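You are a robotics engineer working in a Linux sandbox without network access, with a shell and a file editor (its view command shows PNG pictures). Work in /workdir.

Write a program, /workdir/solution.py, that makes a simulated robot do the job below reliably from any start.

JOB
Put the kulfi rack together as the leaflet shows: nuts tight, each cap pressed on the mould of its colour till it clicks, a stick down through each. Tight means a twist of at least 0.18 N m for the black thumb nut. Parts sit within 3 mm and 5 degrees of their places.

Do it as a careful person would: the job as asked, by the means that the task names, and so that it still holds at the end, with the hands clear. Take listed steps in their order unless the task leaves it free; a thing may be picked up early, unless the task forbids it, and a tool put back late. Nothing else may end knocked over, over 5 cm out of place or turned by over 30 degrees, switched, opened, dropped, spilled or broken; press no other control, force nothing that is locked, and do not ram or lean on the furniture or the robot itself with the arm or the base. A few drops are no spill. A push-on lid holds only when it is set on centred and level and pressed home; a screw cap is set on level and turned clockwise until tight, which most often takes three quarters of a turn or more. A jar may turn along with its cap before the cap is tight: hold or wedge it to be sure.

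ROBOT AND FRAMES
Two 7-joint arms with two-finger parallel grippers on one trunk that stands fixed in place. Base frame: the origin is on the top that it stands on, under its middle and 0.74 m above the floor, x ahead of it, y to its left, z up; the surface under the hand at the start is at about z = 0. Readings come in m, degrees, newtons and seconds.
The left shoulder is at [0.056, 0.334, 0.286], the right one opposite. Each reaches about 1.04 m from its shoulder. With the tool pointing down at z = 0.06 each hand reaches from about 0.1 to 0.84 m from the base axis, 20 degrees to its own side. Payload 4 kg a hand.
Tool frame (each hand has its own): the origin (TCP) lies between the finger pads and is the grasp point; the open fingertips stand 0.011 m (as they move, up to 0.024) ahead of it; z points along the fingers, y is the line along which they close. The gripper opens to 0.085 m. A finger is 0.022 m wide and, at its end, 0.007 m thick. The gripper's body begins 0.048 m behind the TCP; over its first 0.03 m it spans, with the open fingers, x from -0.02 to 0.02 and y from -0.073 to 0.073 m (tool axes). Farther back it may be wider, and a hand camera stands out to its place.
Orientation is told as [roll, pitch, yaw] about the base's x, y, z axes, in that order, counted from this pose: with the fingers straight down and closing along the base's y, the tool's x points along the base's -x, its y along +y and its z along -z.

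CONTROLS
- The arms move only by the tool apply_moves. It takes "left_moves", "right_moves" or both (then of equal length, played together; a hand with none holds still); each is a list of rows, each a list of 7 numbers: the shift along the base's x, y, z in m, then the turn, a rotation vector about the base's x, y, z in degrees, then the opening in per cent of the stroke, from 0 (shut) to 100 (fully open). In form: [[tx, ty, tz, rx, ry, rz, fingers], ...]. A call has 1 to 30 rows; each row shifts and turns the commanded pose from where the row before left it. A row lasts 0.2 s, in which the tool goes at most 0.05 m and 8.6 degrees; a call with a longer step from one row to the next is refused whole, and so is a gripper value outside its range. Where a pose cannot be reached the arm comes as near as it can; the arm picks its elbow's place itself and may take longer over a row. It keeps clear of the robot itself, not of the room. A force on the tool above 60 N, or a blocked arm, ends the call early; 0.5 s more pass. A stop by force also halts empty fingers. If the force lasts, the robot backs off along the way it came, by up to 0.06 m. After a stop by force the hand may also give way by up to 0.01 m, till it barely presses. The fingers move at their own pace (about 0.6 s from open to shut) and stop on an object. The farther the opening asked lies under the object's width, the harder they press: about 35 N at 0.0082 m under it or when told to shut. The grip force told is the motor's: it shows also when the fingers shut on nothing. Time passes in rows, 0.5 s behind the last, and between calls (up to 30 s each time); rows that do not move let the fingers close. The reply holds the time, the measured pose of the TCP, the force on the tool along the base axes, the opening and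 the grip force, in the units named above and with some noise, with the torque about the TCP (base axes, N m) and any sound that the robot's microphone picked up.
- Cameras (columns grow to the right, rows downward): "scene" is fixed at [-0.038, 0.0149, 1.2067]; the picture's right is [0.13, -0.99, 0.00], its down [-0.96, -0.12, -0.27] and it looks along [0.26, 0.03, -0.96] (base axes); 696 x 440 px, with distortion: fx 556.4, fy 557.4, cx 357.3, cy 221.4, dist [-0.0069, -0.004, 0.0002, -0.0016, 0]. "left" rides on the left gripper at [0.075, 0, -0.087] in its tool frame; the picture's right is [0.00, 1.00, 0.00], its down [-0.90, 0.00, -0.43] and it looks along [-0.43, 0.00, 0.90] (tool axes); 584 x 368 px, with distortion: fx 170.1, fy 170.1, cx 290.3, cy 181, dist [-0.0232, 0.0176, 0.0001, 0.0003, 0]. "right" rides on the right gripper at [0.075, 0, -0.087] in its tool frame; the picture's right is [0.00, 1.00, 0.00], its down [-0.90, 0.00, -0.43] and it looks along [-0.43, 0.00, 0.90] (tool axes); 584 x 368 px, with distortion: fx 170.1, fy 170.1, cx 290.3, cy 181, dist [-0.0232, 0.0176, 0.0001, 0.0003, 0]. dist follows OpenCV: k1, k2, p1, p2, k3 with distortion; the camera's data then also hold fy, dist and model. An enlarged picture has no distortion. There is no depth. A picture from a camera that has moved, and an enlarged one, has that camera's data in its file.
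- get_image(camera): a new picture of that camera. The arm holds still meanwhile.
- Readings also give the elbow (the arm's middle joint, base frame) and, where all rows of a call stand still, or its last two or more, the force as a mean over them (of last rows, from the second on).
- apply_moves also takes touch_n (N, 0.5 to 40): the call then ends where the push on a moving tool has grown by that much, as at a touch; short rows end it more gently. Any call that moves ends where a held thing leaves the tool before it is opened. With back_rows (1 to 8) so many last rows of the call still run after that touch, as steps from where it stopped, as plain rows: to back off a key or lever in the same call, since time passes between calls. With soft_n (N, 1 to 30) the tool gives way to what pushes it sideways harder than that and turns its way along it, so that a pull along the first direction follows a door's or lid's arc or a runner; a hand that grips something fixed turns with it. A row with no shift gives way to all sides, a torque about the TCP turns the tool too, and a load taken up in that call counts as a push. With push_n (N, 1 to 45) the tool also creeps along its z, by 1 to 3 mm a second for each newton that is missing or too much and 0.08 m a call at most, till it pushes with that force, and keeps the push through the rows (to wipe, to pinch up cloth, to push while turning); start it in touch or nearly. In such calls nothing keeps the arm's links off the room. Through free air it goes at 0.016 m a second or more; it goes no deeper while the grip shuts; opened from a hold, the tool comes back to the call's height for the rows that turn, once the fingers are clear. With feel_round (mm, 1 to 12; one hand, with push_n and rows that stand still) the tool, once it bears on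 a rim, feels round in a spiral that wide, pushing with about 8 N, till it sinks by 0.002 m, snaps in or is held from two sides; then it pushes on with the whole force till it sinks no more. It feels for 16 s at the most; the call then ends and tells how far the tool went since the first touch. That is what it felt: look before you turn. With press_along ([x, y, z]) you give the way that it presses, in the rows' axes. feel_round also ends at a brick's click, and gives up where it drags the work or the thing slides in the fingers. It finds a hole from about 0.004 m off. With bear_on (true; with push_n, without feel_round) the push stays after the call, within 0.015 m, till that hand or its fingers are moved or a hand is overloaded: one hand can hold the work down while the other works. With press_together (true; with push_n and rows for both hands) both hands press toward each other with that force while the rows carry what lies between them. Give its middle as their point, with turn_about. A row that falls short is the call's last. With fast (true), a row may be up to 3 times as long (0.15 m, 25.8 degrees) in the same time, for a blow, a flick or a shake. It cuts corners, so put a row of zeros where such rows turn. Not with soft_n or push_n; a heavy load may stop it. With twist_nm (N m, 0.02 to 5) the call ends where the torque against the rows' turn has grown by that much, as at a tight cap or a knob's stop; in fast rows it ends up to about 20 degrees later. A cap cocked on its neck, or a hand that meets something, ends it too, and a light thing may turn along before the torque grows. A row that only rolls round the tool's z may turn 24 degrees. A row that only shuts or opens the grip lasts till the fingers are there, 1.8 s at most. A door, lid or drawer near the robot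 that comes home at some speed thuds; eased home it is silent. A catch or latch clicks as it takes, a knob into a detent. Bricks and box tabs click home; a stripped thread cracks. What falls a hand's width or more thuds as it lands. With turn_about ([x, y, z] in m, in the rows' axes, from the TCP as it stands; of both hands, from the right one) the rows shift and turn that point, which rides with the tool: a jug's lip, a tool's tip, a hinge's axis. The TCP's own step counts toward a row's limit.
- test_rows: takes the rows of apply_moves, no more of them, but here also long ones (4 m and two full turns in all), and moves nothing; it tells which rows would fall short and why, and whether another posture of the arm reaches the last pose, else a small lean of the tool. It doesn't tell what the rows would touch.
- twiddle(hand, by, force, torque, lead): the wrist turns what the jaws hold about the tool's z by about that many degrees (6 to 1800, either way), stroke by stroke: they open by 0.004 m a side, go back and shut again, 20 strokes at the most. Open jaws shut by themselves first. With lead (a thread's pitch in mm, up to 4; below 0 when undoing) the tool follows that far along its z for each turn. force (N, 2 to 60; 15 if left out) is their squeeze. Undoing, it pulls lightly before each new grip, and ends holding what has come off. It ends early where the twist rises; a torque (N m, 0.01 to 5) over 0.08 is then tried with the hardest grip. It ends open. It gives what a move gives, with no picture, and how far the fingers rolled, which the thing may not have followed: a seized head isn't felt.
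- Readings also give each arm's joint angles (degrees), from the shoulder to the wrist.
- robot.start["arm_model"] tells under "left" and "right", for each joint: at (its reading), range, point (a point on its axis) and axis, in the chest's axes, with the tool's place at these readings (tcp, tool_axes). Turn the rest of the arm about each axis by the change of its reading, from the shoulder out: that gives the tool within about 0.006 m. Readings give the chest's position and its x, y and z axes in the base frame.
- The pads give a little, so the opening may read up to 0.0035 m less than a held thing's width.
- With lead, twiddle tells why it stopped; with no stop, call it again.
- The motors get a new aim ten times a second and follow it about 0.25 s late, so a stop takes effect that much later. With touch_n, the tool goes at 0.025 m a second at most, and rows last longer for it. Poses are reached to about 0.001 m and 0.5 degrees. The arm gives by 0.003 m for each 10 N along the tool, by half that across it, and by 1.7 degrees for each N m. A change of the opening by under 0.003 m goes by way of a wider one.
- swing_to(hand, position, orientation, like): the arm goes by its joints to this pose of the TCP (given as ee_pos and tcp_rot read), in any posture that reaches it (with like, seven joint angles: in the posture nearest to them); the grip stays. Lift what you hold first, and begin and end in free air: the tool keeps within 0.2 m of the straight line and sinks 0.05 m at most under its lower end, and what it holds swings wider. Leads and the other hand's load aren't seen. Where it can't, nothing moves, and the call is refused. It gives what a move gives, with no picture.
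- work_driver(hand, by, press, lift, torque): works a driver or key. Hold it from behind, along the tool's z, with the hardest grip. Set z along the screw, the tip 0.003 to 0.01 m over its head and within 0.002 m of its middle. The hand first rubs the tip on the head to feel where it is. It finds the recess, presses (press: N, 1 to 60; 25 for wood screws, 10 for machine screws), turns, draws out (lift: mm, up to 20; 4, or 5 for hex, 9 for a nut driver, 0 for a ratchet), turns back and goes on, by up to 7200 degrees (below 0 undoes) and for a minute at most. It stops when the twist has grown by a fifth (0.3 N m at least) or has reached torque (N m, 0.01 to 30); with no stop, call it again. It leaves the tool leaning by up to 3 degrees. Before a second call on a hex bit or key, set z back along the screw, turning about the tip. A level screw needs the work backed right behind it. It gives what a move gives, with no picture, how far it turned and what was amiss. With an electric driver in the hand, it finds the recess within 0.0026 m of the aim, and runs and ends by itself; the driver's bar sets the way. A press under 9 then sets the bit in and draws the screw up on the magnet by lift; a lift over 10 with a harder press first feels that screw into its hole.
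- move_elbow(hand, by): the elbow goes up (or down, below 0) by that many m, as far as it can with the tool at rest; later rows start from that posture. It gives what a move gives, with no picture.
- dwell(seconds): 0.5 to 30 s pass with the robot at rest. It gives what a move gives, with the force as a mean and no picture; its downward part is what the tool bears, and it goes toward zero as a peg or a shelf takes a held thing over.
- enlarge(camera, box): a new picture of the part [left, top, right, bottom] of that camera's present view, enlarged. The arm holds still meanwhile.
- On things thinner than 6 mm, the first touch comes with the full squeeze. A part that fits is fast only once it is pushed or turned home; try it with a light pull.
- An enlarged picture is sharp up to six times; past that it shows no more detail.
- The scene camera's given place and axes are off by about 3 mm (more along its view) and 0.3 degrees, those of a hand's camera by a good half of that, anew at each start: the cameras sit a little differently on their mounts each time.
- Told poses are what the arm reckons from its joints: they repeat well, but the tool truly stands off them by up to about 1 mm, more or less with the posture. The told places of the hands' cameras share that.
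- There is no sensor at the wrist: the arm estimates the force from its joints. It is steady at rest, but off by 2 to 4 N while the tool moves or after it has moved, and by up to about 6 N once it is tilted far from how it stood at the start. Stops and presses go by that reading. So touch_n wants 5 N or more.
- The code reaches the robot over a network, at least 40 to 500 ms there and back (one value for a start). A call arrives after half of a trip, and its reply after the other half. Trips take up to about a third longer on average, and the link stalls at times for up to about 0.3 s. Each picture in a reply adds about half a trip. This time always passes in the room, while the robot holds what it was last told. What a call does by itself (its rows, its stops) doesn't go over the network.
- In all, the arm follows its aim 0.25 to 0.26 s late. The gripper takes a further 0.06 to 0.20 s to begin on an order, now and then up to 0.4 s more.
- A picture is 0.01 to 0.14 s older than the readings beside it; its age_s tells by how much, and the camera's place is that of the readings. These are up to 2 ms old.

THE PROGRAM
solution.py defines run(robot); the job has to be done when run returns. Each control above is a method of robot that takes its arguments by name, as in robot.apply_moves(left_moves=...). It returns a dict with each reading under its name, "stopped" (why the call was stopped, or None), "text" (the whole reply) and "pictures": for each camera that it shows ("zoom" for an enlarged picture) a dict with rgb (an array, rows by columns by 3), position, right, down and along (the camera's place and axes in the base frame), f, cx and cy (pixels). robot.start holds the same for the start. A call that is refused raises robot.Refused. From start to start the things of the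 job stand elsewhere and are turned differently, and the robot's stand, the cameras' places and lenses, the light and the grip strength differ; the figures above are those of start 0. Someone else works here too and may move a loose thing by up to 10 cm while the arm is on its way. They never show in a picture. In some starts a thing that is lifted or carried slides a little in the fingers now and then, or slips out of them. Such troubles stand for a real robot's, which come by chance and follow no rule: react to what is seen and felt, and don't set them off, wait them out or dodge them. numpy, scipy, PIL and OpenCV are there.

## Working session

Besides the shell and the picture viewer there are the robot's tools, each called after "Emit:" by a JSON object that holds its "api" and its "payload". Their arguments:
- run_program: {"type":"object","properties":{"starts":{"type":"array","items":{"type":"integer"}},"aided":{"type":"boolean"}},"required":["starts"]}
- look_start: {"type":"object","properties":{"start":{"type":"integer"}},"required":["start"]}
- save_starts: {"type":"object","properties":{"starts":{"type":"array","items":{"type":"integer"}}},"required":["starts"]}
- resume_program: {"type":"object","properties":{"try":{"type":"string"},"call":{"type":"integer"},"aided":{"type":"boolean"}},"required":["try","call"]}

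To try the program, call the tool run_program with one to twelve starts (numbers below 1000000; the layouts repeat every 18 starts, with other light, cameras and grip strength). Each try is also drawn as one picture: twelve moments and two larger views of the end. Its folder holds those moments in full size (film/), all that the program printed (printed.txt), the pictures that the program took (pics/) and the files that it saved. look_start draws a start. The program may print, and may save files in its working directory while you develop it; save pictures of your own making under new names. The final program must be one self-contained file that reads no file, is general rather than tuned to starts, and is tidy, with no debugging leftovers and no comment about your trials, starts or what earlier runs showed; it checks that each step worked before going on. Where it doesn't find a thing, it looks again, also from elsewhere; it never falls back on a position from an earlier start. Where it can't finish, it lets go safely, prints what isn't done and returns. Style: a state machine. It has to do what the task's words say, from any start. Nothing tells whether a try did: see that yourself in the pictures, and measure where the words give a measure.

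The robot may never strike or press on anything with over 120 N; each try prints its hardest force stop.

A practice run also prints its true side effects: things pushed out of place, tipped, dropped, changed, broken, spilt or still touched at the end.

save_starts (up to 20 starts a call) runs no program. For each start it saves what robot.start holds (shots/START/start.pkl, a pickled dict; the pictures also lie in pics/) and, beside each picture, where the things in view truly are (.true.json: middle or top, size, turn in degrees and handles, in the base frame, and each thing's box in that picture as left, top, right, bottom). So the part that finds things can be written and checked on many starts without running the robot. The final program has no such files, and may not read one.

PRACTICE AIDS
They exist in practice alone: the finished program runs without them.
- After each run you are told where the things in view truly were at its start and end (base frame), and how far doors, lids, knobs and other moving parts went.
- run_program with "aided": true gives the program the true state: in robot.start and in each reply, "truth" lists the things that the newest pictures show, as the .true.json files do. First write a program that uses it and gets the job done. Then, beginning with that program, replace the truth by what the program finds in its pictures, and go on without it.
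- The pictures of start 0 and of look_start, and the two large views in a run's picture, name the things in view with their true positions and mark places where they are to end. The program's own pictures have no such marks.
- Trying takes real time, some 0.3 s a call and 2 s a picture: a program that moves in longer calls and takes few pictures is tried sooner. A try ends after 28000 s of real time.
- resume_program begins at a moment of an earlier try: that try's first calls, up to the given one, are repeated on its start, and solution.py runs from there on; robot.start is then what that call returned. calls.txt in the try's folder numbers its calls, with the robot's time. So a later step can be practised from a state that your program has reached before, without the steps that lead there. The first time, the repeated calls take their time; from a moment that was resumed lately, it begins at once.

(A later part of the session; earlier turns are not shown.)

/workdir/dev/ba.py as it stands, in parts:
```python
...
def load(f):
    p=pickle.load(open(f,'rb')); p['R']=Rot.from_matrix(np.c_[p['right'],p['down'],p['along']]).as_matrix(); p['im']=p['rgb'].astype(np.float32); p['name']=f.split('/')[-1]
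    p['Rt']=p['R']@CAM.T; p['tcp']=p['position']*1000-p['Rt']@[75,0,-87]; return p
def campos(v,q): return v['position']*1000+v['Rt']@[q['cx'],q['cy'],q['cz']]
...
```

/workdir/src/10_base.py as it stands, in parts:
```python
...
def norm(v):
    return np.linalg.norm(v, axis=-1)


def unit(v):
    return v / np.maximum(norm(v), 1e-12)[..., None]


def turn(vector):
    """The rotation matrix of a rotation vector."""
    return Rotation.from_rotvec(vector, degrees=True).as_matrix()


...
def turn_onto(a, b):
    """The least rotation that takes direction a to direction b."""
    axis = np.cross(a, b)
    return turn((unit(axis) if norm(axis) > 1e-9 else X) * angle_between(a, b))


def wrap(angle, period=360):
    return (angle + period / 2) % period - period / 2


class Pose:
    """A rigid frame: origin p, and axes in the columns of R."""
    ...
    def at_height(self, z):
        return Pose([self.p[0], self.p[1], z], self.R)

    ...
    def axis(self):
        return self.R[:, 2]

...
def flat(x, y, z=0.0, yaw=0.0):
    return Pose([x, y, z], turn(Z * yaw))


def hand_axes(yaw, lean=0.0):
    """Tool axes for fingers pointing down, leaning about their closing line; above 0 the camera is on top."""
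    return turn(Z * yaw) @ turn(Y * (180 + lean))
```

View /workdir/dev/g.png

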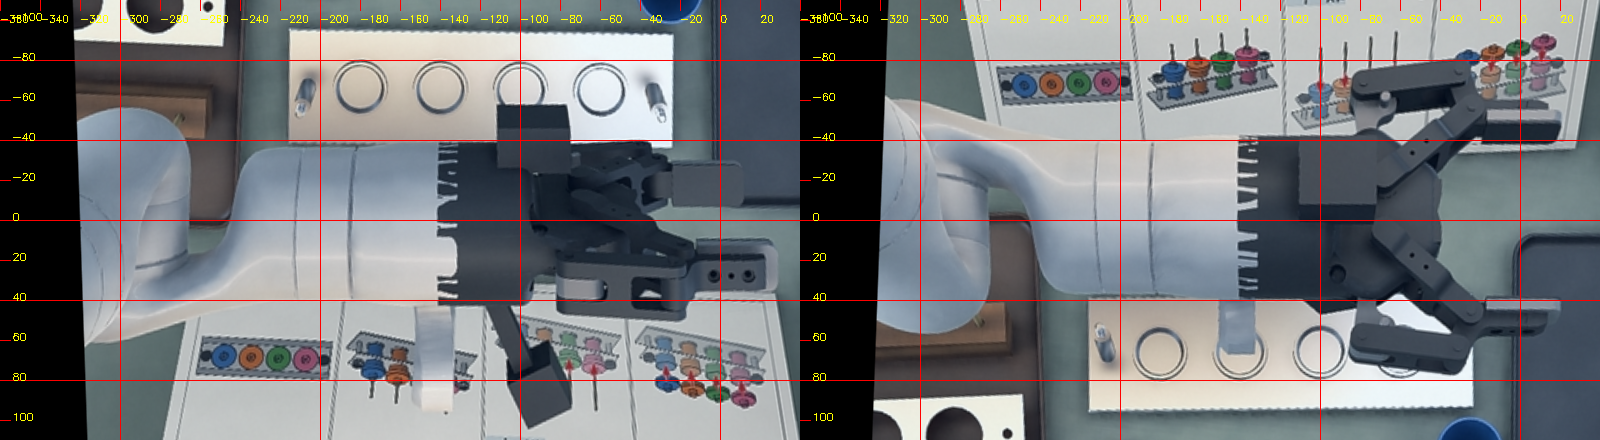

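```bash
cd /workdir && cat > src/20_shapes.py <<'EOF'


# ---------------------------------------------------------------------------------------------- shapes

MM = 0.001
COLOURS = ("pink", "green", "orange", "blue")


def ring(radius, z, x=0.0):
    """A level circle, anticlockwise from above; like all outlines it is given in millimetres."""
    a = np.linspace(0, 2 * np.pi, 48, endpoint=False)
    return np.c_[x + radius * np.cos(a), radius * np.sin(a), np.full(len(a), z)] * MM


def oblong(half_x, half_y, z, x=0.0, y=0.0, corner=0.0):
    arcs = ring(corner, z)[::4 if corner else 12]
    signs = np.repeat([(1, 1, 0), (-1, 1, 0), (-1, -1, 0), (1, -1, 0)], len(arcs) // 4, axis=0)
    return arcs + (signs * (half_x, half_y, 0) + (x, y, 0)) * MM


def block(half_x, half_y, bottom, top, **place):
    return [oblong(half_x, half_y, z, **place) for z in (bottom, top)]


def dashes(loop, spacing):
    """Evenly spread short pieces of a closed line, each as its two ends."""
    closed = np.vstack([loop, loop[:1]])
    run = np.r_[0, np.cumsum(norm(np.diff(closed, axis=0)))]
    count = max(8, int(run[-1] / spacing))
    at = (np.arange(count)[:, None] + (0.3, 0.7)) * run[-1] / count
    return np.stack([np.interp(at, run, closed[:, k]) for k in range(3)], axis=-1)


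@dataclass(frozen=True)
class Hold:
    """A stretch of a part's axis that the fingers may close on."""
    low: float
    high: float
    width: float
    bite: float


@dataclass(eq=False)
class Shape:
    """Convex solids, each a stack of level outlines, and the edges that a camera can find on them."""
    solids: list
    lines: list = field(default_factory=list)  # edges on upper faces; without any, the silhouette is used
    grain: float = 2 * MM                      # the size of the details that a search goes by
    period: int = 0                            # the turn about z after which it looks the same; 0 if round
    holds: tuple = ()
    tilts: tuple = (0,)                        # the tilts at which it can rest

    @cached_property
    def corners(self):
        return np.vstack([np.vstack(solid) for solid in self.solids])

    @cached_property
    def middle(self):
        return Z * self.corners[:, 2].max() / 2

    @cached_property
    def radius(self):
        return norm(self.corners - self.middle).max()

    @cached_property
    def faces(self):
        hulls = [ConvexHull(np.vstack([loop[::max(1, len(loop) // 16)] for loop in solid])) for solid in self.solids]
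        return [np.unique(hull.equations.round(6), axis=0) for hull in hulls]

    @cached_property
    def marks(self):
        return np.vstack([dashes(line, self.grain) for line in self.lines])

    @cached_property
    def skin(self):
        """Points all over its sides, for keeping clear of it."""
        loops = list(self.lines)
        for solid in self.solids:
            for lower, upper in zip(solid, solid[1:]):
                loops += list(np.linspace(lower, upper, 2 + int(norm(upper - lower).max() / (4 * self.grain))))
        return np.vstack([dashes(loop, 2 * self.grain).mean(axis=1) for loop in loops])

    def resting(self, x, y, floor, yaw=0.0, tilt=0.0):
        """Its pose with its middle over x, y and its lowest point on the floor."""
        R = turn(Z * yaw) @ turn(Y * tilt)
        return Pose([x, y, 0] - R @ self.middle, R).at_height(floor - (self.corners @ R[2]).min())


POSTS = (-125, 125)
SOCKETS = (-87, -29, 29, 87)
TRAY_FLOOR = 4 * MM

BASE = Shape(
    [block(140, 42, 0, 8)]
    + [[ring(r, low, x), ring(r, high, x)] for x in POSTS for r, low, high in ((6, 8, 49), (3, 49, 62.5))],
    [oblong(138.6, 40.5, 8)] + [line for x in SOCKETS for line in (ring(15.1, 8, x), ring(17.4, 12, x)[::-1])]
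    + [ring(r, z, x) for x in POSTS for r, z in ((6, 49), (2, 62.5))],
    grain=3 * MM, period=180)
GUIDE = Shape(
    [block(137, 28, 0, 4)],
    [oblong(137, 28, 4)] + [ring(20.55, 4, x)[::-1] for x in SOCKETS] + [ring(3.65, 4, x)[::-1] for x in POSTS],
    grain=3 * MM, period=180, holds=(Hold(0, 4 * MM, 56 * MM, 9 * MM),))
NUT = Shape(
    [[ring(12.6, 6), ring(12.6, 17), ring(11.6, 18)], [ring(7, 0), ring(7, 6)]],
    holds=(Hold(6 * MM, 18 * MM, 25.5 * MM, 10 * MM),), tilts=(0, 90, 180))
MOULD = Shape(
    [[ring(14.5, 0), ring(21.5, 60)], [ring(22.8, 61), ring(22.8, 69.5), ring(22.3, 70)]],
    holds=(Hold(60 * MM, 70 * MM, 45.5 * MM, 16 * MM),), tilts=(0, 82, 180))
CAP = Shape(
    [[ring(26.3, 0), ring(26.3, 10.5), ring(24.8, 12)], [ring(9, 12), ring(9, 24)]],
    holds=(Hold(12 * MM, 24 * MM, 18 * MM, 10 * MM), Hold(0, 12 * MM, 53 * MM, 10 * MM)), tilts=(0, 90, 143, 180))
STICK = Shape(
    [[ring(2.5, 0), ring(2.5, 130)]],
    holds=(Hold(100 * MM, 130 * MM, 5 * MM, 22 * MM),), tilts=(0, 90))
BLACK_TRAY = Shape(
    [block(145, 100, 0, 4, corner=0)], [oblong(125, 80, 12, corner=20)], grain=4 * MM, period=180)
BROWN_TRAY = Shape(
    [block(150, 100, 0, 4), block(80, 15, 4, 34, x=-50, y=11)] + [block(4, 25, 4, 20, x=x, y=-64) for x in (-58, 58)],
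    [oblong(130, 80, 12, corner=20), oblong(80, 15, 34, x=-50, y=11)[::-1]], grain=4 * MM, period=360)
LEAFLET = Shape(
    [[oblong(210, 96, 0), oblong(210, 1, 265, y=90)]],
    [np.vstack([oblong(210, 1, 265, y=90)[[3, 2]], oblong(210, 96, 0)[[2, 3]]])], grain=6 * MM, period=360)


@dataclass(eq=False)
class Thing:
    name: str
    shape: Shape
    look: str
    seat: Pose = None  # its place in the rack's frame
    pose: Pose = None  # where it was last seen
    done: bool = False

    @property
    def middle(self):
        return self.pose(self.shape.middle)
EOF
cat > src/25_body.py <<'EOF'


# ------------------------------------------------------------------------------------- the robot's body

SIDES = {"left": 1, "right": -1}
STROKE = 0.085
UPPER_ARM, FOREARM, HAND_LENGTH = 0.4208, 0.3143, 0.3095
EYE = Pose([0.075, 0, -0.087], turn(Y * -25.4) @ turn(Z * 90))


def shoulder(side):
    return np.array([0.06, 0.332 * SIDES[side], 0.286])


def fingertip(width):
    """How far the fingertips stand ahead of the TCP at an opening."""
    link = 0.05715
    return np.sqrt(link ** 2 - (width / 2 - 0.0055) ** 2) - 0.0326


def hand_boxes(width):
    """The hand as boxes in the tool frame: their lower and upper corners, and a padding round each."""
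    gap, tip = width / 2 / MM, fingertip(width) / MM
    finger = [((-11, gap, tip - 38), (11, gap + 7.5, tip)),
              ((-11, gap, tip - 45), (11, gap + 15, tip - 15)),
              ((-20, gap, tip - 60), (20, gap + 32, tip - 36)),
              ((-20, min(gap, 25), -85), (20, 73, tip - 55))]
    other_finger = [((x0, -y1, z0), (x1, -y0, z1)) for (x0, y0, z0), (x1, y1, z1) in finger]
    palm = ((-20, -40, -78), (20, 40, -42))
    fittings = [((-55, -20, -116), (104, 20, -74)), ((0, -45, -155), (85, 45, -132))]
    wrist = ((0, 0, -310), (0, 0, -115))
    boxes = np.array(finger + other_finger + [palm] + fittings + [wrist]) * MM
    return boxes[:, 0], boxes[:, 1], np.r_[np.zeros(len(boxes) - 1), 45 * MM]


def pads(width):
    """The finger pads as a shape in the tool frame."""
    gap, tip = width / 2 / MM, fingertip(width) / MM
    profile = ((11, 13), (11, 4), (10.7, 2.5), (9.8, 1.2), (8.5, 0.3), (7, 0))
    return Shape([[oblong(half, 3.75, tip - back, y=side * (gap + 3.75)) for half, back in profile] for side in (-1, 1)],
                 grain=0.7 * MM)


def tool_pose(readings, side):
    R = Rotation.from_euler("xyz", readings[side + "_tcp_rot"], degrees=True).as_matrix()
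    return Pose(readings[side + "_ee_pos"], R @ hand_axes(0))


def robot_solids(readings, camera):
    """Clouds of points whose hulls cover what the robot hides from one of its cameras."""
    ball = unit(np.array([step for step in product((-1, 0, 1), repeat=3) if any(step)], float)) * 0.052
    for side in SIDES:
        tool = tool_pose(readings, side)
        joints = [shoulder(side) * (1, 1, 0.15), shoulder(side), readings[side + "_elbow"], tool(-Z * HAND_LENGTH)]
        if side != camera:
            joints.append(tool(-Z * 0.115))
        for start, end in zip(joints, joints[1:]):
            yield (np.linspace(start, end, 12)[:, None] + ball).reshape(-1, 3)
        for low, high, _ in zip(*hand_boxes(readings[side + "_width"])):
            if side != camera or low[2] > EYE.p[2]:
                yield tool(list(product(*zip(low - MM, high + MM))))
EOF
cat > src/30_vision.py <<'EOF'


# ---------------------------------------------------------------------------------------------- vision

# Each look's hue in degrees, its tolerance, and the range of saturation over which it sets in.
HUES = {"pink": (-8, 30, 0.15, 0.4), "orange": (65, 24, 0.35, 0.7), "green": (160, 38, 0.2, 0.42),
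        "blue": (232, 30, 0.3, 0.6), "bamboo": (78, 22, 0.1, 0.3)}
AREA = np.array([[-0.08, -0.88], [0.76, 0.88]])


def level(value, knee):
    """Rises from 0 toward 1 and is half way at the knee."""
    value = np.maximum(value, 0)
    return value / (value + knee)


class View:
    """An undistorted picture with its camera's pose."""

    def __init__(self, picture, correction=Pose(), covers=()):
        self.rgb = np.float32(picture["rgb"]) / 255
        axes = Rotation.from_matrix(np.transpose([picture[k] for k in ("right", "down", "along")])).as_matrix()
        self.camera = correction @ Pose(picture["position"], axes)
        self.f, self.centre = picture["f"], np.array([picture["cx"], picture["cy"]])
        self.clear = np.zeros(self.rgb.shape[:2], np.float32)
        self.clear[3:-3, 3:-3] = 1
        self.cache = {}
        for points in covers:
            points = points[self.depth(points) > 0.02]
            if len(points):
                cv2.fillConvexPoly(self.clear, cv2.convexHull(np.int32(self.project(points).round())), 0)

    def depth(self, points):
        return (points - self.camera.p) @ self.camera.axis

    def project(self, points):
        local = self.camera.local(points)
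        return local[..., :2] / np.maximum(local[..., 2:], MM) * self.f + self.centre

    @staticmethod
    def read(image, pixels):
        return cv2.remap(image, np.float32(pixels).clip(-9, 9999), None, cv2.INTER_LINEAR)

    def shows(self, points):
        return (self.read(self.clear, self.project(points)[None])[0] > 0.9) & (self.depth(points) > 0.02)

    @cached_property
    def logs(self):
        return np.log(cv2.GaussianBlur(self.rgb, (0, 0), 0.7) + 0.04)

    def likeness(self, look):
        """A picture that is high where a thing of that look shows, by about 1 over its surroundings."""
        if look not in self.cache:
            r, g, b = cv2.split(self.logs)
            if look in HUES:
                hue, tolerance, dull, strong = HUES[look]
                saturation, angle = cv2.cartToPolar((r - g) * 0.707, (r + g - 2 * b) * 0.408, angleInDegrees=True)
                self.cache[look] = (np.clip((saturation - dull) / (strong - dull), 0, 1)
                                    * np.clip(2 - 2 * np.abs(wrap(angle - hue)) / tolerance, 0, 1))
            else:
                self.cache[look] = {"bright": r, "dark": -r}[look]
        return self.cache[look]

    def slopes(self, look, blur):
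        """The gradients, across and down, of the three colours and the likeness."""
        key = look, max(0, round(np.log2(blur / 0.8)))
        if key not in self.cache:
            sigma = 0.8 * 2 ** key[1]
            smooth = cv2.GaussianBlur(np.dstack([self.rgb, self.likeness(look)]), (0, 0), sigma)
            self.cache[key] = [cv2.Sobel(smooth, -1, *order, ksize=1, scale=1.5 * sigma) for order in ((1, 0), (0, 1))]
        return self.cache[key]

    def edge_at(self, look, blur, pixels, outward):
        """The contrast across each row's outward direction, and how well that suits the border of the look."""
        across, down = (self.read(image, pixels) for image in self.slopes(look, blur))
        nx, ny = np.float32(outward.T)[:, :, None, None]
        normal, along = across * nx + down * ny, across * ny - down * nx
        contrast = norm(normal[..., :3])
        suits = level(contrast - 1.5 * norm(along[..., :3]), 0.03) * (0.35 + 0.65 * level(-normal[..., 3], 0.05))
        return contrast, suits


def ray_hits(faces, eye, points, beyond):
    """Which of the rays from the eye to the points, drawn out to `beyond` times their length, pass through a solid."""
    slope = (points - eye) @ faces[:, :3].T + 1e-12
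    crossing = -(faces[:, :3] @ eye + faces[:, 3] + 0.2 * MM) / slope
    return np.where(slope < 0, crossing, 0).max(axis=1) < np.where(slope > 0, crossing, beyond).min(axis=1)


def edges_from(eye, shape):
    """The dashes along a shape's edges as seen from a point of its frame; the look lies to the left of each."""
    if shape.lines:
        hidden = [ray_hits(faces, eye, shape.marks.mean(axis=1), 1) for faces in shape.faces]
        return shape.marks[~np.any(hidden, axis=0)]
    found = []
    sight = Pose(eye, turn_onto(Z, shape.middle - eye))
    for k, solid in enumerate(map(np.vstack, shape.solids)):
        local = sight.local(solid)
        rim = cv2.convexHull(np.float32(local[:, :2] / local[:, 2:]), clockwise=True, returnPoints=False)
        pieces = dashes(solid[rim.ravel()], shape.grain / 2)
        for faces in shape.faces[:k] + shape.faces[k + 1:]:
            pieces = pieces[~ray_hits(faces, eye, pieces.mean(axis=1), 2)]
        found.append(pieces)
    return np.vstack(found)


def visible_edges(thing, pose, views, others):
    """For each view that shows some: the points on the thing's edges, and their outward directions in the picture."""
    for view in views:
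        pieces = pose(edges_from(pose.local(view.camera.p), thing.shape))
        pieces = pieces[view.shows(pieces.mean(axis=1))] if len(pieces) else pieces
        sight = unit(pose(thing.shape.middle) - view.camera.p)
        for other in others:
            if norm(np.cross(other.middle - view.camera.p, sight)) < other.shape.radius + thing.shape.radius:
                for faces in other.shape.faces:
                    local = other.pose.local(pieces.mean(axis=1))
                    pieces = pieces[~ray_hits(faces, other.pose.local(view.camera.p), local, 1)]
        if len(pieces) >= 10:
            along = unit(np.diff(view.project(pieces), axis=1)[:, 0])
            yield view, pieces.mean(axis=1), along[:, ::-1] * (-1, 1)


def pixel_rates(view, points, frame):
    """How the points' pixels move with a shift (per metre) or a turn (per degree) on the frame's axes."""
    motions = list(frame.R.T) + [np.radians(np.cross(axis, points - frame.p)) for axis in frame.R.T]
    return np.stack([view.project(points + 1e-5 * m) - view.project(points) for m in motions], axis=-1) * 1e5


@dataclass
class Match:
    pose: Pose
    support: float = 0.0  # from 0 to 1: how well the pictures bear out the edges that should show


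def fit(thing, start, views, shift, swing, others=(), frame=None):
    """Lays a thing's edges on those in the pictures; it may shift (mm) and swing (degrees) so far on the frame's axes."""
    frame = frame or Pose(start(thing.shape.middle))
    slack = np.r_[np.multiply(shift, MM), swing] + 1e-6

    def moved(by):
        return frame @ Pose(by[:3], turn(by[3:])) @ frame.inverse @ start

    sweep = slack * np.repeat([1, np.radians(thing.shape.radius) / 2], 3)
    step = 0.7 * MM
    while np.prod(2 * np.round(sweep / step) + 1) > 1500:
        step *= 1.15
    counts = np.round(sweep / step).astype(int)
    trials = np.array(list(product(*(range(-n, n + 1) for n in counts)))) / np.maximum(counts, 1)
    scores = np.zeros(len(trials))
    for view, points, outward in visible_edges(thing, start, views, others):
        points, outward = (values[::1 + len(values) // 80] for values in (points, outward))
        pixels = view.project(points)[:, None] + (pixel_rates(view, points, frame) @ (trials * slack).T).swapaxes(1, 2)
        scale = view.f / view.depth(points).mean()
        scores += view.edge_at(thing.look, 0.4 * step * scale, pixels, outward)[1].sum(axis=0)
    change = slack * trials[np.argmax(scores * (1 - 0.03 * norm(trials) ** 2))]

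    for tolerance in np.geomspace(max(step, MM), 0.3 * MM, 4):
        peaks = [edge_peaks(thing.look, tolerance, frame, *seen)
                 for seen in visible_edges(thing, moved(change), views, others)]
        if not peaks:
            return Match(start)
        rates, offsets, strengths = map(np.concatenate, zip(*peaks))
        offsets += (rates @ change)[:, None]
        rows = np.arange(len(rates))
        for _ in range(6):
            pull = strengths * np.exp(-0.5 * (offsets - (rates @ change)[:, None]) ** 2)
            best = pull.argmax(axis=1)
            weighted = rates.T * pull[rows, best]
            change = np.linalg.solve(weighted @ rates + np.diag(9 / slack ** 2), weighted @ offsets[rows, best])
    return Match(moved(change), pull[rows, best].sum() / (len(rows) + 10))


def edge_peaks(look, tolerance, frame, view, points, outward):
    """The edges beside each point: how the point moves across them, their offsets (in tolerances) and strengths."""
    width = max(0.9, tolerance * view.f / view.depth(points).mean())
    offsets = np.linspace(-3, 3, 19)
    pixels = view.project(points)[:, None] + outward[:, None] * offsets[:, None] * width
    contrast, suits = view.edge_at(look, width / 3, pixels, outward)
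    before, here, after = contrast[:, :-2], contrast[:, 1:-1], contrast[:, 2:]
    crest = (here > before) & (here >= after)
    between = crest * (after - before) / np.maximum(4 * here - 2 * before - 2 * after, 1e-9)
    rates = np.einsum("ni,nik->nk", outward, pixel_rates(view, points, frame)) / width
    return rates, offsets[1:-1] + between * (offsets[1] - offsets[0]), suits[:, 1:-1] * crest


def plan_view(views, look, z, cell):
    """The views' likeness, laid together on a level plane; its rows run along x and its columns along y."""
    xs, ys = (np.arange(low, high, cell, dtype=np.float32) for low, high in AREA.T)
    total = np.zeros((len(xs), len(ys), 2), np.float32)
    for view in views:
        lens = np.array([[view.f, 0, view.centre[0]], [0, view.f, view.centre[1]], [0, 0, 1]])
        plane = np.c_[Y * cell, X * cell, np.r_[AREA[0], z] - view.camera.p]
        layers = cv2.GaussianBlur(np.dstack([view.likeness(look) * view.clear, view.clear]), (0, 0),
                                  0.4 * cell * view.f / view.camera.p[2])
        laid = cv2.warpPerspective(layers, lens @ view.camera.R.T @ plane, (len(ys), len(xs)),
                                   flags=cv2.INTER_LINEAR | cv2.WARP_INVERSE_MAP)
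        dx, dy, dz = (np.float32(a - b) for a, b in zip((xs[:, None], ys, z), view.camera.p))
        ahead = dx * view.camera.axis[0] + dy * view.camera.axis[1] + dz * view.camera.axis[2] > 0
        total += laid * (ahead / (dx ** 2 + dy ** 2 + dz ** 2))[..., None]
    return np.where(total[..., 1] > 0.1, total[..., 0] / np.maximum(total[..., 1], 0.1), np.nan)


def search(thing, tilt, floor, views, count):
    """The likeliest poses, at most `count`, of a thing that rests at this tilt anywhere on the table."""
    shape, cell = thing.shape, thing.shape.grain
    rest = shape.resting(0, 0, floor, 0, tilt)
    if shape is STICK and not tilt:
        outward = unit(ring(1, 0)[::2])
        points = np.outer(np.tile([0.06, 0.09, 0.12], 8), Z) + outward * 2.5 * MM
    else:
        pieces = rest(edges_from(rest.local(Z * 5), shape))
        pieces = pieces[np.linspace(0, len(pieces) - 1, 48 if shape.lines else 24).astype(int)]
        points, outward = pieces.mean(axis=1), unit(np.cross(pieces[:, 1] - pieces[:, 0], Z))
    heights = np.round(points[:, 2] / (2 * cell)) * 2 * cell
    margin = int(shape.radius / cell) + 3
    maps = {z: np.pad(plan_view(views, thing.look, z, cell), margin, constant_values=np.nan) for z in set(heights)}

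    def shifted(z, offset):
        i, j = np.round(offset[:2] / cell).astype(int)
        return maps[z][margin + i:i - margin, margin + j:j - margin]

    span = 360 if 0 < tilt < 180 else shape.period
    best = best_yaw = np.zeros_like(shifted(heights[0], np.zeros(2)))
    for yaw in np.linspace(0, span, 1 + int(np.radians(span) * shape.radius / (2 * cell)), endpoint=False):
        R, score = turn(Z * yaw), np.zeros_like(best)
        for z, point, out in zip(heights, points @ R.T, outward @ R.T * 1.3 * cell):
            drop = np.clip(shifted(z, point - out) - shifted(z, point + out), -0.4, 0.4)
            score += cv2.patchNaNs(drop, 0)
        best_yaw, best = np.where(score > best, yaw, best_yaw), np.maximum(score, best)
    poses = []
    while len(poses) < count and best.max() > 0.05 * len(points):
        i, j = np.unravel_index(best.argmax(), best.shape)
        poses.append(shape.resting(*(AREA[0] + (i * cell, j * cell)), floor, best_yaw[i, j], tilt))
        cv2.circle(best, (int(j), int(i)), 9, 0, -1)
    return poses
EOF
cat > dev/v.py <<'EOF'
import glob,pickle,time,sys
for f in sorted(glob.glob('/workdir/src/*.py')): exec(compile(open(f).read(),f,'exec'))
np.set_printoptions(precision=4,suppress=True,linewidth=200)
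def load(f,off=None,cover=True):
    p=pickle.load(open(f,'rb')); st=p['state']
    cam=min(SIDES,key=lambda s:norm(tool_pose(st,s)(EYE.p)-p['position']))
    if p['position'][2]>.8: cam='scene'
    corr=Pose() if cam=='scene' or off is None else Pose(tool_pose(st,cam).R@off[cam])
    v=View(p,corr,robot_solids(st,cam) if cover else ()); v.p=p; v.cam=cam; return v
def draw(view,items,scale=1,others=()):
    im=cv2.resize(np.uint8(view.rgb*255*(0.6+0.4*view.clear[...,None])+(1-view.clear[...,None])*[0,0,50]),None,fx=scale,fy=scale,interpolation=cv2.INTER_CUBIC)
    for t,pose in items:
        for v,pts,out in visible_edges(t,pose,[view],[o for o in others if o is not t]):
            for u in (v.project(pts)+.5)*scale-.5: cv2.circle(im,tuple(int(round(x)) for x in u),0,(255,0,0) if t.look not in('pink','orange') else (0,255,255),-1)
    return im
def save(ims,n=3,f='/workdir/dev/g.png'):
    h=max(i.shape[0] for i in ims); w=max(i.shape[1] for i in ims); W=np.zeros((h*((len(ims)+n-1)//n),w*min(n,len(ims)),3),np.uint8)
    for k,i in enumerate(ims): W[k//n*h:k//n*h+i.shape[0],k%n*w:k%n*w+i.shape[1]]=i
    cv2.imwrite(f,W[...,::-1])
EOF
cat > dev/t1.py <<'EOF'
exec(open('/workdir/dev/v.py').read())
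ims=[]
for d in['009_start12','016_start3','016_start4','016_start6','016_start11']:
  for h in SIDES:
    vs=[]
    for s in(-1,1):
        p=pickle.load(open(f'runs/{d}/f_{h}100_{s}.pkl','rb')); vs.append(View(p,tool_pose(p['state'],h).inverse))
    t=Thing('pads',pads(p['state'][h+'_width']),'dark'); t0=time.time()
    m=fit(t,Pose(),vs,(6,6,6),(0,0,0)); print(d,h,-m.pose.p/MM,m.support,p['state'][h+'_width'],time.time()-t0)
    if len(ims)<4: ims+=[draw(vs[len(ims)%2],[(t,m.pose)],2)[100:650,250:900]]
save(ims,2)
EOF
python3 dev/t1.py
```

```text
009_start12 left [ 0.0271 -0.3392  2.282 ] 0.46047611809024847 0.0851 0.12700271606445312
009_start12 right [ 1.4757  0.8266 -3.1893] 0.42479057460550684 0.0851 0.08577466011047363
016_start3 left [ 1.7832 -1.119  -1.197 ] 0.37327317414385786 0.0851 0.08625578880310059
016_start3 right [ 0.1456 -2.6657 -0.776 ] 0.382117577302394 0.0851 0.08200478553771973
016_start4 left [-0.3221  0.841   3.2871] 0.3868452758665928 0.0851 0.07213616371154785
016_start4 right [ 0.9828  0.4648 -0.0592] 0.41560458365347414 0.0851 0.07780075073242188
016_start6 left [ 2.042   1.2115 -2.8233] 0.39950778441165674 0.0851 0.07541179656982422
016_start6 right [-0.0561 -0.312  -0.2117] 0.4162285410752217 0.0851 0.07509613037109375
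016_start11 left [ 1.0119 -0.3433  1.1365] 0.3589133255333539 0.0852 0.09250354766845703
016_start11 right [0.4053 0.8763 1.699 ] 0.4224797568516729 0.0852 0.09103965759277344
```

View /workdir/dev/g.png

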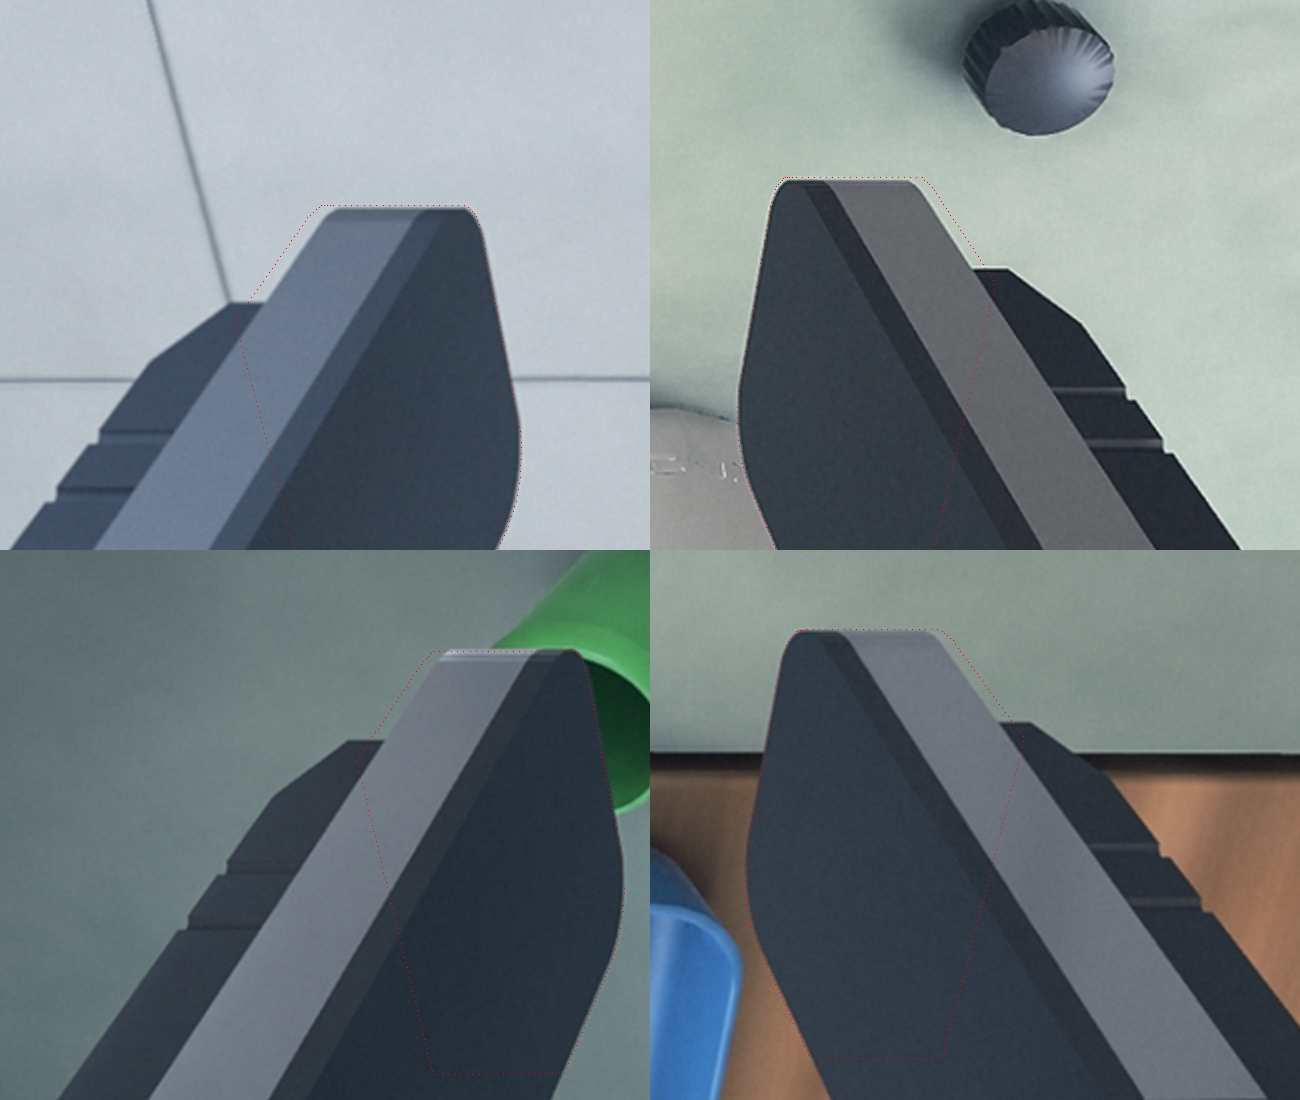

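```bash
cd /workdir && cat > dev/t1.py <<'EOF'
exec(open('/workdir/dev/v.py').read())
sets=[]
for d in['009_start12','016_start3','016_start4','016_start6','016_start11']:
  for h in SIDES:
   for w in(100,50,0):
    ps=[pickle.load(open(f,'rb')) for f in sorted(glob.glob(f'runs/{d}/f_{h}{w}_*.pkl'))]
    if ps and abs(ps[0]['state'][h+'_width']-w*.00085)<.002: sets.append((d,h,ps[0]['state'][h+'_width'],[View(p,tool_pose(p['state'],h).inverse) for p in ps]))
def mk(width,th,hw,r,dg):
    gap,tip=width/2/MM+dg,fingertip(width)/MM
    prof=[(hw,14)]+[(hw-r+r*np.cos(a),r-r*np.sin(a)) for a in np.linspace(0,np.pi/2,7)]
    return Thing('p',Shape([[oblong(half,th/2,tip-back,y=s*(gap+th/2)) for half,back in prof] for s in(-1,1)],grain=.7*MM),'dark')
def ev(q,sel):
    return [fit(mk(w,*q),Pose(),vs,(6,6,6),(0,0,0)) for d,h,w,vs in sel]
sel=[s for s in sets if s[2]>.04]
q=np.array([6.6,11,4.5,0])
for it in range(2):
  for k,vals in((0,(6.2,6.35,6.5,6.65,6.8)),(2,(3,3.5,4,4.5,5,5.5)),(1,(10.6,10.8,11,11.2))):
    r=[]
    for v in vals: q[k]=v; r.append(np.mean([m.support for m in ev(q,sel)]))
    q[k]=vals[np.argmax(r)]; print(k,vals,np.array(r))
for s,m in zip(sets,ev(q,sets)): print(s[:3],-m.pose.p/MM,round(m.support,2))
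t=mk(sel[0][2],*q); t.look='bright'; print(fit(t,Pose(),sel[0][3],(6,6,6),(0,0,0)).support)
EOF
python3 dev/t1.py
```

```text
0 (6.2, 6.35, 6.5, 6.65, 6.8) [0.4702 0.4858 0.4937 0.4946 0.4874]
2 (3, 3.5, 4, 4.5, 5, 5.5) [0.4381 0.4633 0.4826 0.4946 0.4968 0.4914]
1 (10.6, 10.8, 11, 11.2) [0.475  0.4951 0.4968 0.4783]
0 (6.2, 6.35, 6.5, 6.65, 6.8) [0.483  0.4955 0.5006 0.4968 0.4874]
2 (3, 3.5, 4, 4.5, 5, 5.5) [0.4305 0.4553 0.4791 0.4937 0.5006 0.4962]
1 (10.6, 10.8, 11, 11.2) [0.4658 0.4911 0.5006 0.4867]
('009_start12', 'left', 0.0851) [-0.1864 -0.344   2.127 ] 0.58
('009_start12', 'left', 0.0422) [-0.2476 -0.3071  2.6865] 0.57
('009_start12', 'left', 0.0) [ 1.7088 -1.2651 -0.4191] 0.33
('009_start12', 'right', 0.0851) [ 1.1054  0.8664 -3.2762] 0.53
('009_start12', 'right', 0.0422) [ 0.9244  0.9823 -2.8586] 0.56
('009_start12', 'right', 0.0) [-1.1129 -4.8554  0.7294] 0.31
('016_start3', 'left', 0.0851) [ 1.5466 -1.1403 -1.3661] 0.46
('016_start3', 'left', 0.0) [-0.6595  4.6682  2.8259] 0.3
('016_start3', 'right', 0.0851) [-0.1666 -2.6447 -0.8731] 0.47
('016_start3', 'right', 0.0) [-4.6257  2.8159  5.8211] 0.34
('016_start4', 'left', 0.0851) [-0.5017  0.8444  3.1215] 0.48
('016_start4', 'left', 0.0) [ 2.6393  1.2362 -0.0632] 0.32
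('016_start4', 'right', 0.0851) [ 0.6758  0.4384 -0.161 ] 0.52
('016_start4', 'right', 0.0) [ 3.1376 -0.8413 -3.9151] 0.34
('016_start6', 'left', 0.0851) [ 1.8432  1.2195 -2.9718] 0.44
('016_start6', 'left', 0.0) [ 1.9784 -4.6872  5.883 ] 0.41
('016_start6', 'right', 0.0851) [-0.3267 -0.3704 -0.3527] 0.48
('016_start6', 'right', 0.0) [ 2.3806 -1.1426 -4.6852] 0.39
('016_start11', 'left', 0.0852) [ 0.889  -0.353   0.9948] 0.4
('016_start11', 'left', 0.0) [ 2.4234 -0.2119 -1.7519] 0.36
('016_start11', 'right', 0.0852) [0.089  0.8216 1.5869] 0.52
('016_start11', 'right', 0.0) [ 2.7856  1.4589 -3.0658] 0.37
0.24176215543800786
```

```bash
cd /workdir && python3 - <<'EOF'
import re
s=open('src/25_body.py').read()
a=s.index('    profile = ('); b=s.index('def tool_pose')
s=s[:a]+'''    profile = [(11, 14)] + [(6 + 5 * np.cos(a), 5 - 5 * np.sin(a)) for a in np.linspace(0, np.pi / 2, 7)]
    return Shape([[oblong(half, 3.27, tip - back, y=side * (gap + 3.27)) for half, back in profile] for side in (-1, 1)],
                 grain=MM)


'''+s[b:]
open('src/25_body.py','w').write(s)
EOF
cat >> dev/v.py <<'EOF'
def offsets(d):
    off={}
    for h in SIDES:
        ps=[pickle.load(open(f'/workdir/runs/{d}/f_{h}100_{s}.pkl','rb')) for s in(-1,1)]
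        off[h]=-fit(Thing('p',pads(ps[0]['state'][h+'_width']),'dark'),Pose(),[View(p,tool_pose(p['state'],h).inverse) for p in ps],(6,6,6),(0,0,0)).pose.p
    return off
EOF
cat > dev/t2.py <<'EOF'
exec(open('/workdir/dev/v.py').read())
d=sys.argv[1]; off=offsets(d)
views=[load(f,off) for f in sorted(glob.glob(f'runs/{d}/s_*.pkl'))]
T={(t['name'],tuple(t['centre'])):t for v in views for t in v.p['truth']}
things=[Thing('leaflet',LEAFLET,'bright'),Thing('black tray',BLACK_TRAY,'dark'),Thing('brown tray',BROWN_TRAY,'dark'),Thing('base',BASE,'bright'),Thing('guide',GUIDE,'bright')]+[Thing(c+' kulfi',MOULD,c) for c in COLOURS]+[Thing(c+' mould cap',CAP,c) for c in COLOURS]+[Thing('nut',NUT,'dark'),Thing('stick',STICK,'bamboo')]
items=[]
for t in things:
    t0=time.time(); n={'nut':8,'stick':6}.get(t.name,3); ps=search(t,0,{'guide':.02,'stick':.004}.get(t.name,0),views,n); t1=time.time()
    ms=[fit(t,p,views,(8,8,5),(3,3,0) if t.name=='stick' else (0,0,4*bool(t.shape.period))) for p in ps]
    print(t.name,round(t1-t0,1),round(time.time()-t1,1))
    for m in ms:
        c=m.pose(t.shape.middle); e=[c-k[1] for k in T if t.name in k[0]]
        print('   ',round(m.support,2),c.round(3),round(m.pose.yaw,1),(min(e,key=norm)/MM).round(1) if e else '')
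    items+=[(t,m.pose) for m in sorted(ms,key=lambda m:-m.support)[:{'nut':2,'stick':4}.get(t.name,1)]]
save([draw(views[int(k)],items,1.5) for k in sys.argv[2]],2)
EOF
python3 dev/t2.py 016_start6 0456
```

```text
leaflet 1.3 0.3
    0.6 [ 0.494 -0.171  0.14 ] -94.2 
    0.19 [ 0.421 -0.164  0.134] 83.7 
    0.19 [ 0.339 -0.16   0.138] 86.8 
black tray 0.6 0.4
    0.64 [ 0.238  0.233 -0.001] 90.6 
    0.4 [ 0.289 -0.779 -0.006] 0.9 
    0.35 [ 0.238  0.197 -0.001] 90.5 
brown tray 1.2 0.4
    0.47 [0.238 0.23  0.013] 90.6 
    0.3 [ 0.244 -0.397  0.013] 87.9 
    0.18 [ 0.246 -0.361  0.012] 87.9 
base 1.5 0.4
    0.68 [ 0.275 -0.077  0.032] 93.2 [-1.  -1.2  1.3]
    0.45 [ 0.278 -0.135  0.032] 93.1 [  2.2 -59.1   0.6]
    0.45 [ 0.272 -0.019  0.033] 93.1 [-4.1 56.8  1.8]
guide 1.2 0.3
    0.86 [ 0.171 -0.393  0.02 ] 87.2 [-1.7 -2.1 -1.6]
    0.64 [ 0.174 -0.335  0.02 ] 87.2 [ 1.2 55.9 -1.6]
    0.61 [ 0.169 -0.451  0.021] 87.2 [ -4.5 -60.1  -1.4]
pink kulfi 0.2 0.3
    0.49 [0.292 0.445 0.028] 0.0 [294.4 260.4  -7.5]
    0.47 [-0.003  0.183  0.032] 0.0 [-1.5 -2.3 -2.6]
    0.14 [0.292 0.423 0.037] -0.0 [294.3 238.4   2.4]
green kulfi 0.2 0.3
    0.58 [0.217 0.111 0.035] -0.0 [-0.7 -2.4 -4.4]
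    0.35 [0.359 0.236 0.029] -0.0 [140.6 122.6  -9.6]
    0.22 [0.358 0.21  0.033] -0.0 [139.5  97.4  -5.7]
orange kulfi 0.2 0.3
    0.7 [0.216 0.291 0.04 ] -0.0 [-0.4 -1.8  0.6]
    0.23 [0.121 0.071 0.033] 0.0 [ -95.3 -222.2   -5.7]
    0.17 [0.119 0.055 0.032] 0.0 [ -96.7 -238.4   -7. ]
blue kulfi 0.2 0.3
    0.48 [ 0.176 -0.137  0.029] 0.0 [-2.3 -0.8 -5.6]
    0.31 [0.2   0.21  0.034] 0.0 [ 21.6 346.4  -1.5]
    0.24 [0.199 0.189 0.031] 0.0 [ 21.1 324.8  -3.8]
pink mould cap 0.1 0.2
    0.82 [0.291 0.451 0.01 ] 0.0 [-0.6 -1.6 -2.1]
    0.2 [-0.052  0.175  0.015] -0.0 [-343.6 -278.3    2.6]
    0.27 [-0.051  0.202  0.012] -0.0 [-342.9 -250.9    0.3]
green mould cap 0.1 0.2
    0.33 [0.205 0.119 0.012] 0.0 [-163.  -119.    -0.3]
    0.66 [0.368 0.236 0.01 ] -0.0 [-0.2 -2.4 -1.6]
    0.17 [0.203 0.09  0.01 ] -0.0 [-165.1 -147.8   -1.8]
orange mould cap 0.1 0.2
    0.65 [0.092 0.073 0.014] 0.0 [-0.1 -2.4  1.7]
    0.3 [0.201 0.272 0.012] 0.0 [109.4 196.7  -0.4]
    0.21 [0.203 0.3   0.013] 0.0 [110.8 225.4   0.7]
blue mould cap 0.1 0.2
    0.69 [0.184 0.207 0.015] 0.0 [-0.6 -2.  -0.9]
    0.32 [ 0.155 -0.148  0.007] -0.0 [ -30.2 -357.5   -8.6]
    0.29 [ 0.155 -0.121  0.009] -0.0 [ -29.7 -330.4   -7. ]
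nut 0.1 0.4
    0.2 [ 0.155 -0.133  0.012] 0.0 [-144.2  189.8   -1.2]
    0.27 [ 0.434 -0.345  0.011] -0.0 [120.1  41.8  -1.6]
    0.24 [ 0.616 -0.307  0.006] 0.0 [301.6  80.1  -7. ]
    0.2 [ 0.616 -0.427  0.008] 0.0 [302.1 -39.7  -5. ]
    0.17 [0.204 0.101 0.01 ] 0.0 [-95.1 423.7  -2.6]
    0.25 [ 0.437 -0.312  0.011] -0.0 [138.2  10.7  -2.2]
    0.22 [0.535 0.017 0.011] -0.0 [235.7 339.7  -2.1]
    0.29 [ 0.176 -0.315  0.013] 0.0 [-122.9    8.5   -0.5]
stick 0.4 0.6
    0.41 [ 0.245 -0.406  0.067] -0.0 [-2.4 -2.4 -1.7]
    0.36 [ 0.251 -0.286  0.067] -0.0 [-1.5 -1.6 -1.9]
    0.38 [ 0.25  -0.367  0.067] -0.0 [-1.6 -2.  -2. ]
    0.32 [ 0.249 -0.326  0.066] -0.0 [-0.6 -2.4 -3.1]
    0.15 [0.225 0.266 0.07 ] 0.0 [-27.1 550.4   0.7]
    0.06 [0.146 0.064 0.069] 0.0 [-106.3  347.8   -0.5]
```

View /workdir/dev/g.png

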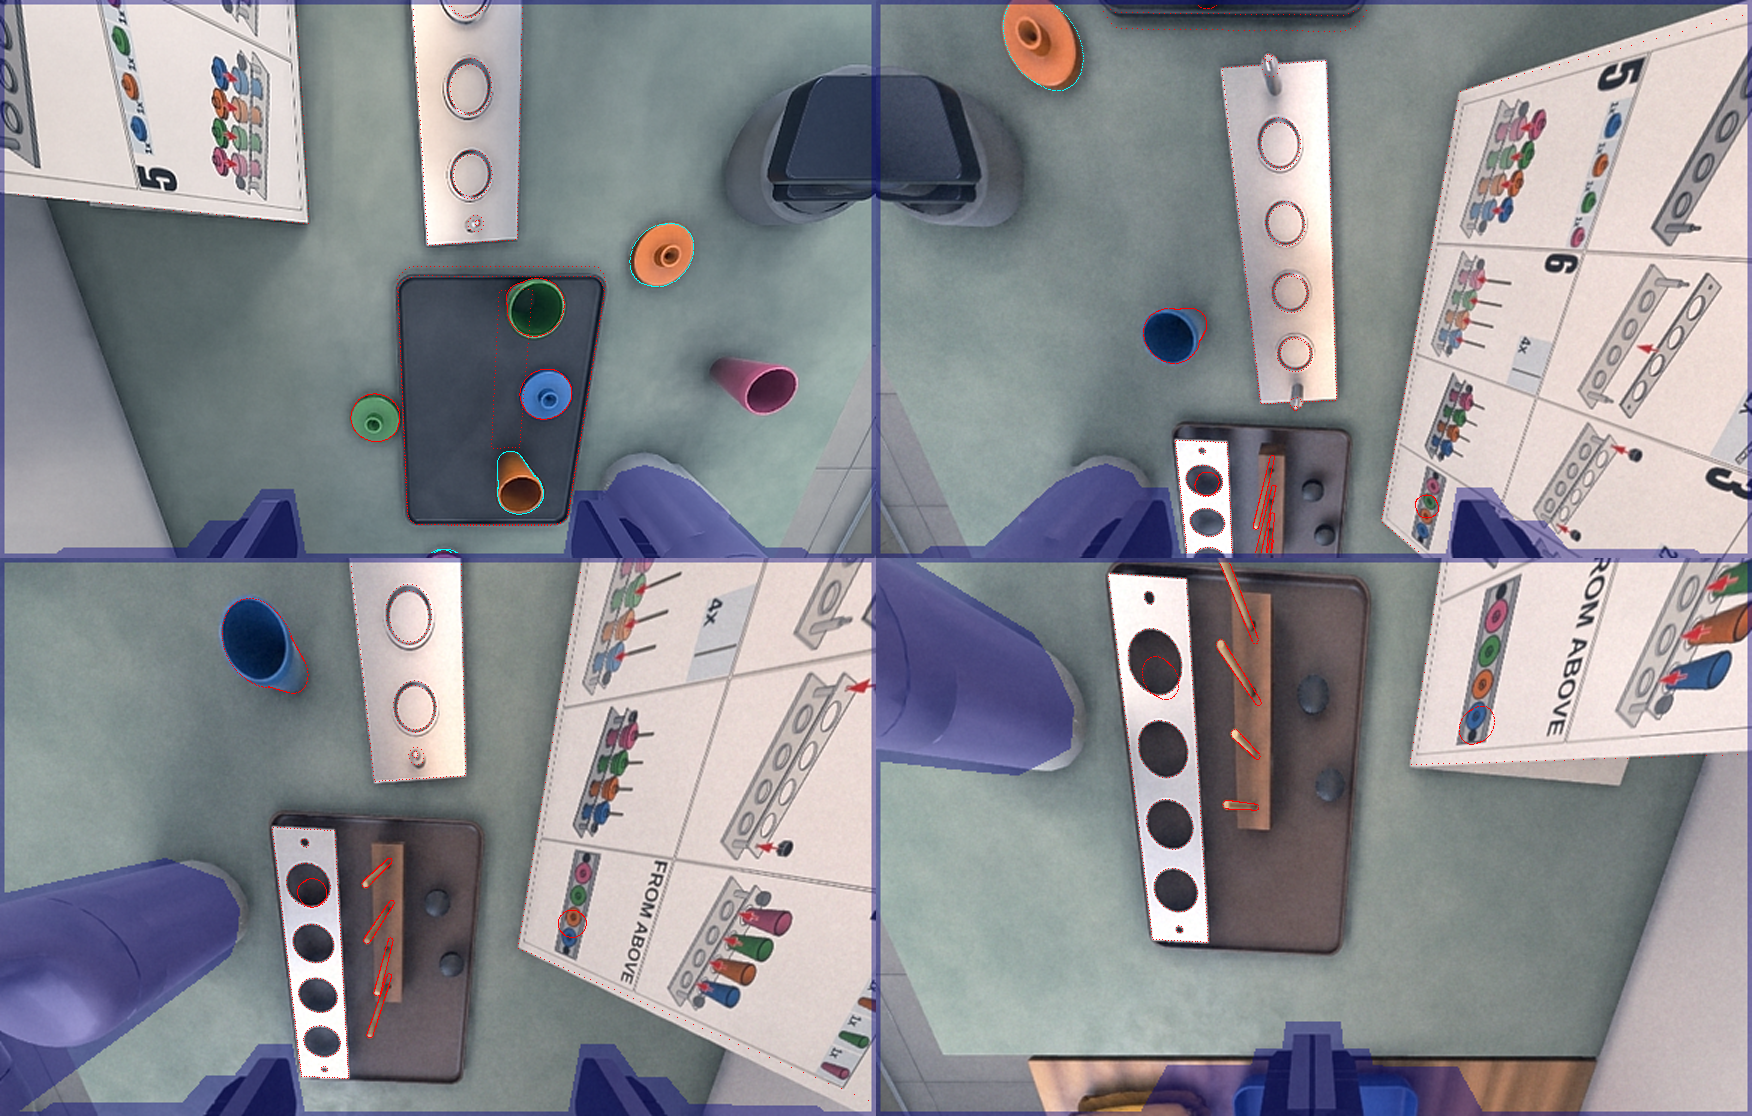

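```bash
cd /workdir && cat >> dev/v.py <<'EOF'
def ortho(v,frame,z,hx,hy,res=.5,tick=20):
    xs=np.arange(-hx,hx,res); ys=np.arange(hy,-hy,-res); G=np.stack([*np.meshgrid(xs,ys),np.full((len(ys),len(xs)),z)],-1)*MM
    im=np.uint8(v.read(v.rgb,v.project(frame(G)))**.8*255).copy()
    for x in range(-hx//tick*tick,hx,tick):
        cv2.putText(im,str(x),(int((x+hx)/res),10),0,.33,(255,255,0))
        for y in range(-hy//tick*tick,hy,tick): cv2.drawMarker(im,(int((x+hx)/res),int((hy-y)/res)),(255,0,0),cv2.MARKER_CROSS,5)
    for y in range(-hy//tick*tick,hy,tick): cv2.putText(im,str(y),(0,int((hy-y)/res)),0,.33,(255,255,0))
    return im
EOF
cat > dev/t3.py <<'EOF'
exec(open('/workdir/dev/v.py').read())
d='016_start6'; off=offsets(d)
views=[load(f,off) for f in sorted(glob.glob(f'runs/{d}/s_*.pkl'))]
g=fit(Thing('g',GUIDE,'bright'),flat(.172,-.392,.02,-93),views[5:7],(5,5,0),(0,0,3)).pose
F=(g@Pose([0,.064,0])).at_height(0)
v=load('runs/012_start12/m4.pkl',offsets('009_start12')); F2=flat(.284,-.347,0,-92)@Pose([0,.064,0])
save([ortho(views[5],F,12,170,110,.6),ortho(views[6],F,34,170,110,.6),ortho(v,F2,20,170,110,.6),ortho(v,F2,34,170,110,.6),ortho(views[0],Pose(),120,170,110,.6),ortho(views[4],Pose(),120,170,110,.6)],3)
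EOF
python3 dev/t3.py
```

```text
(no output)
```

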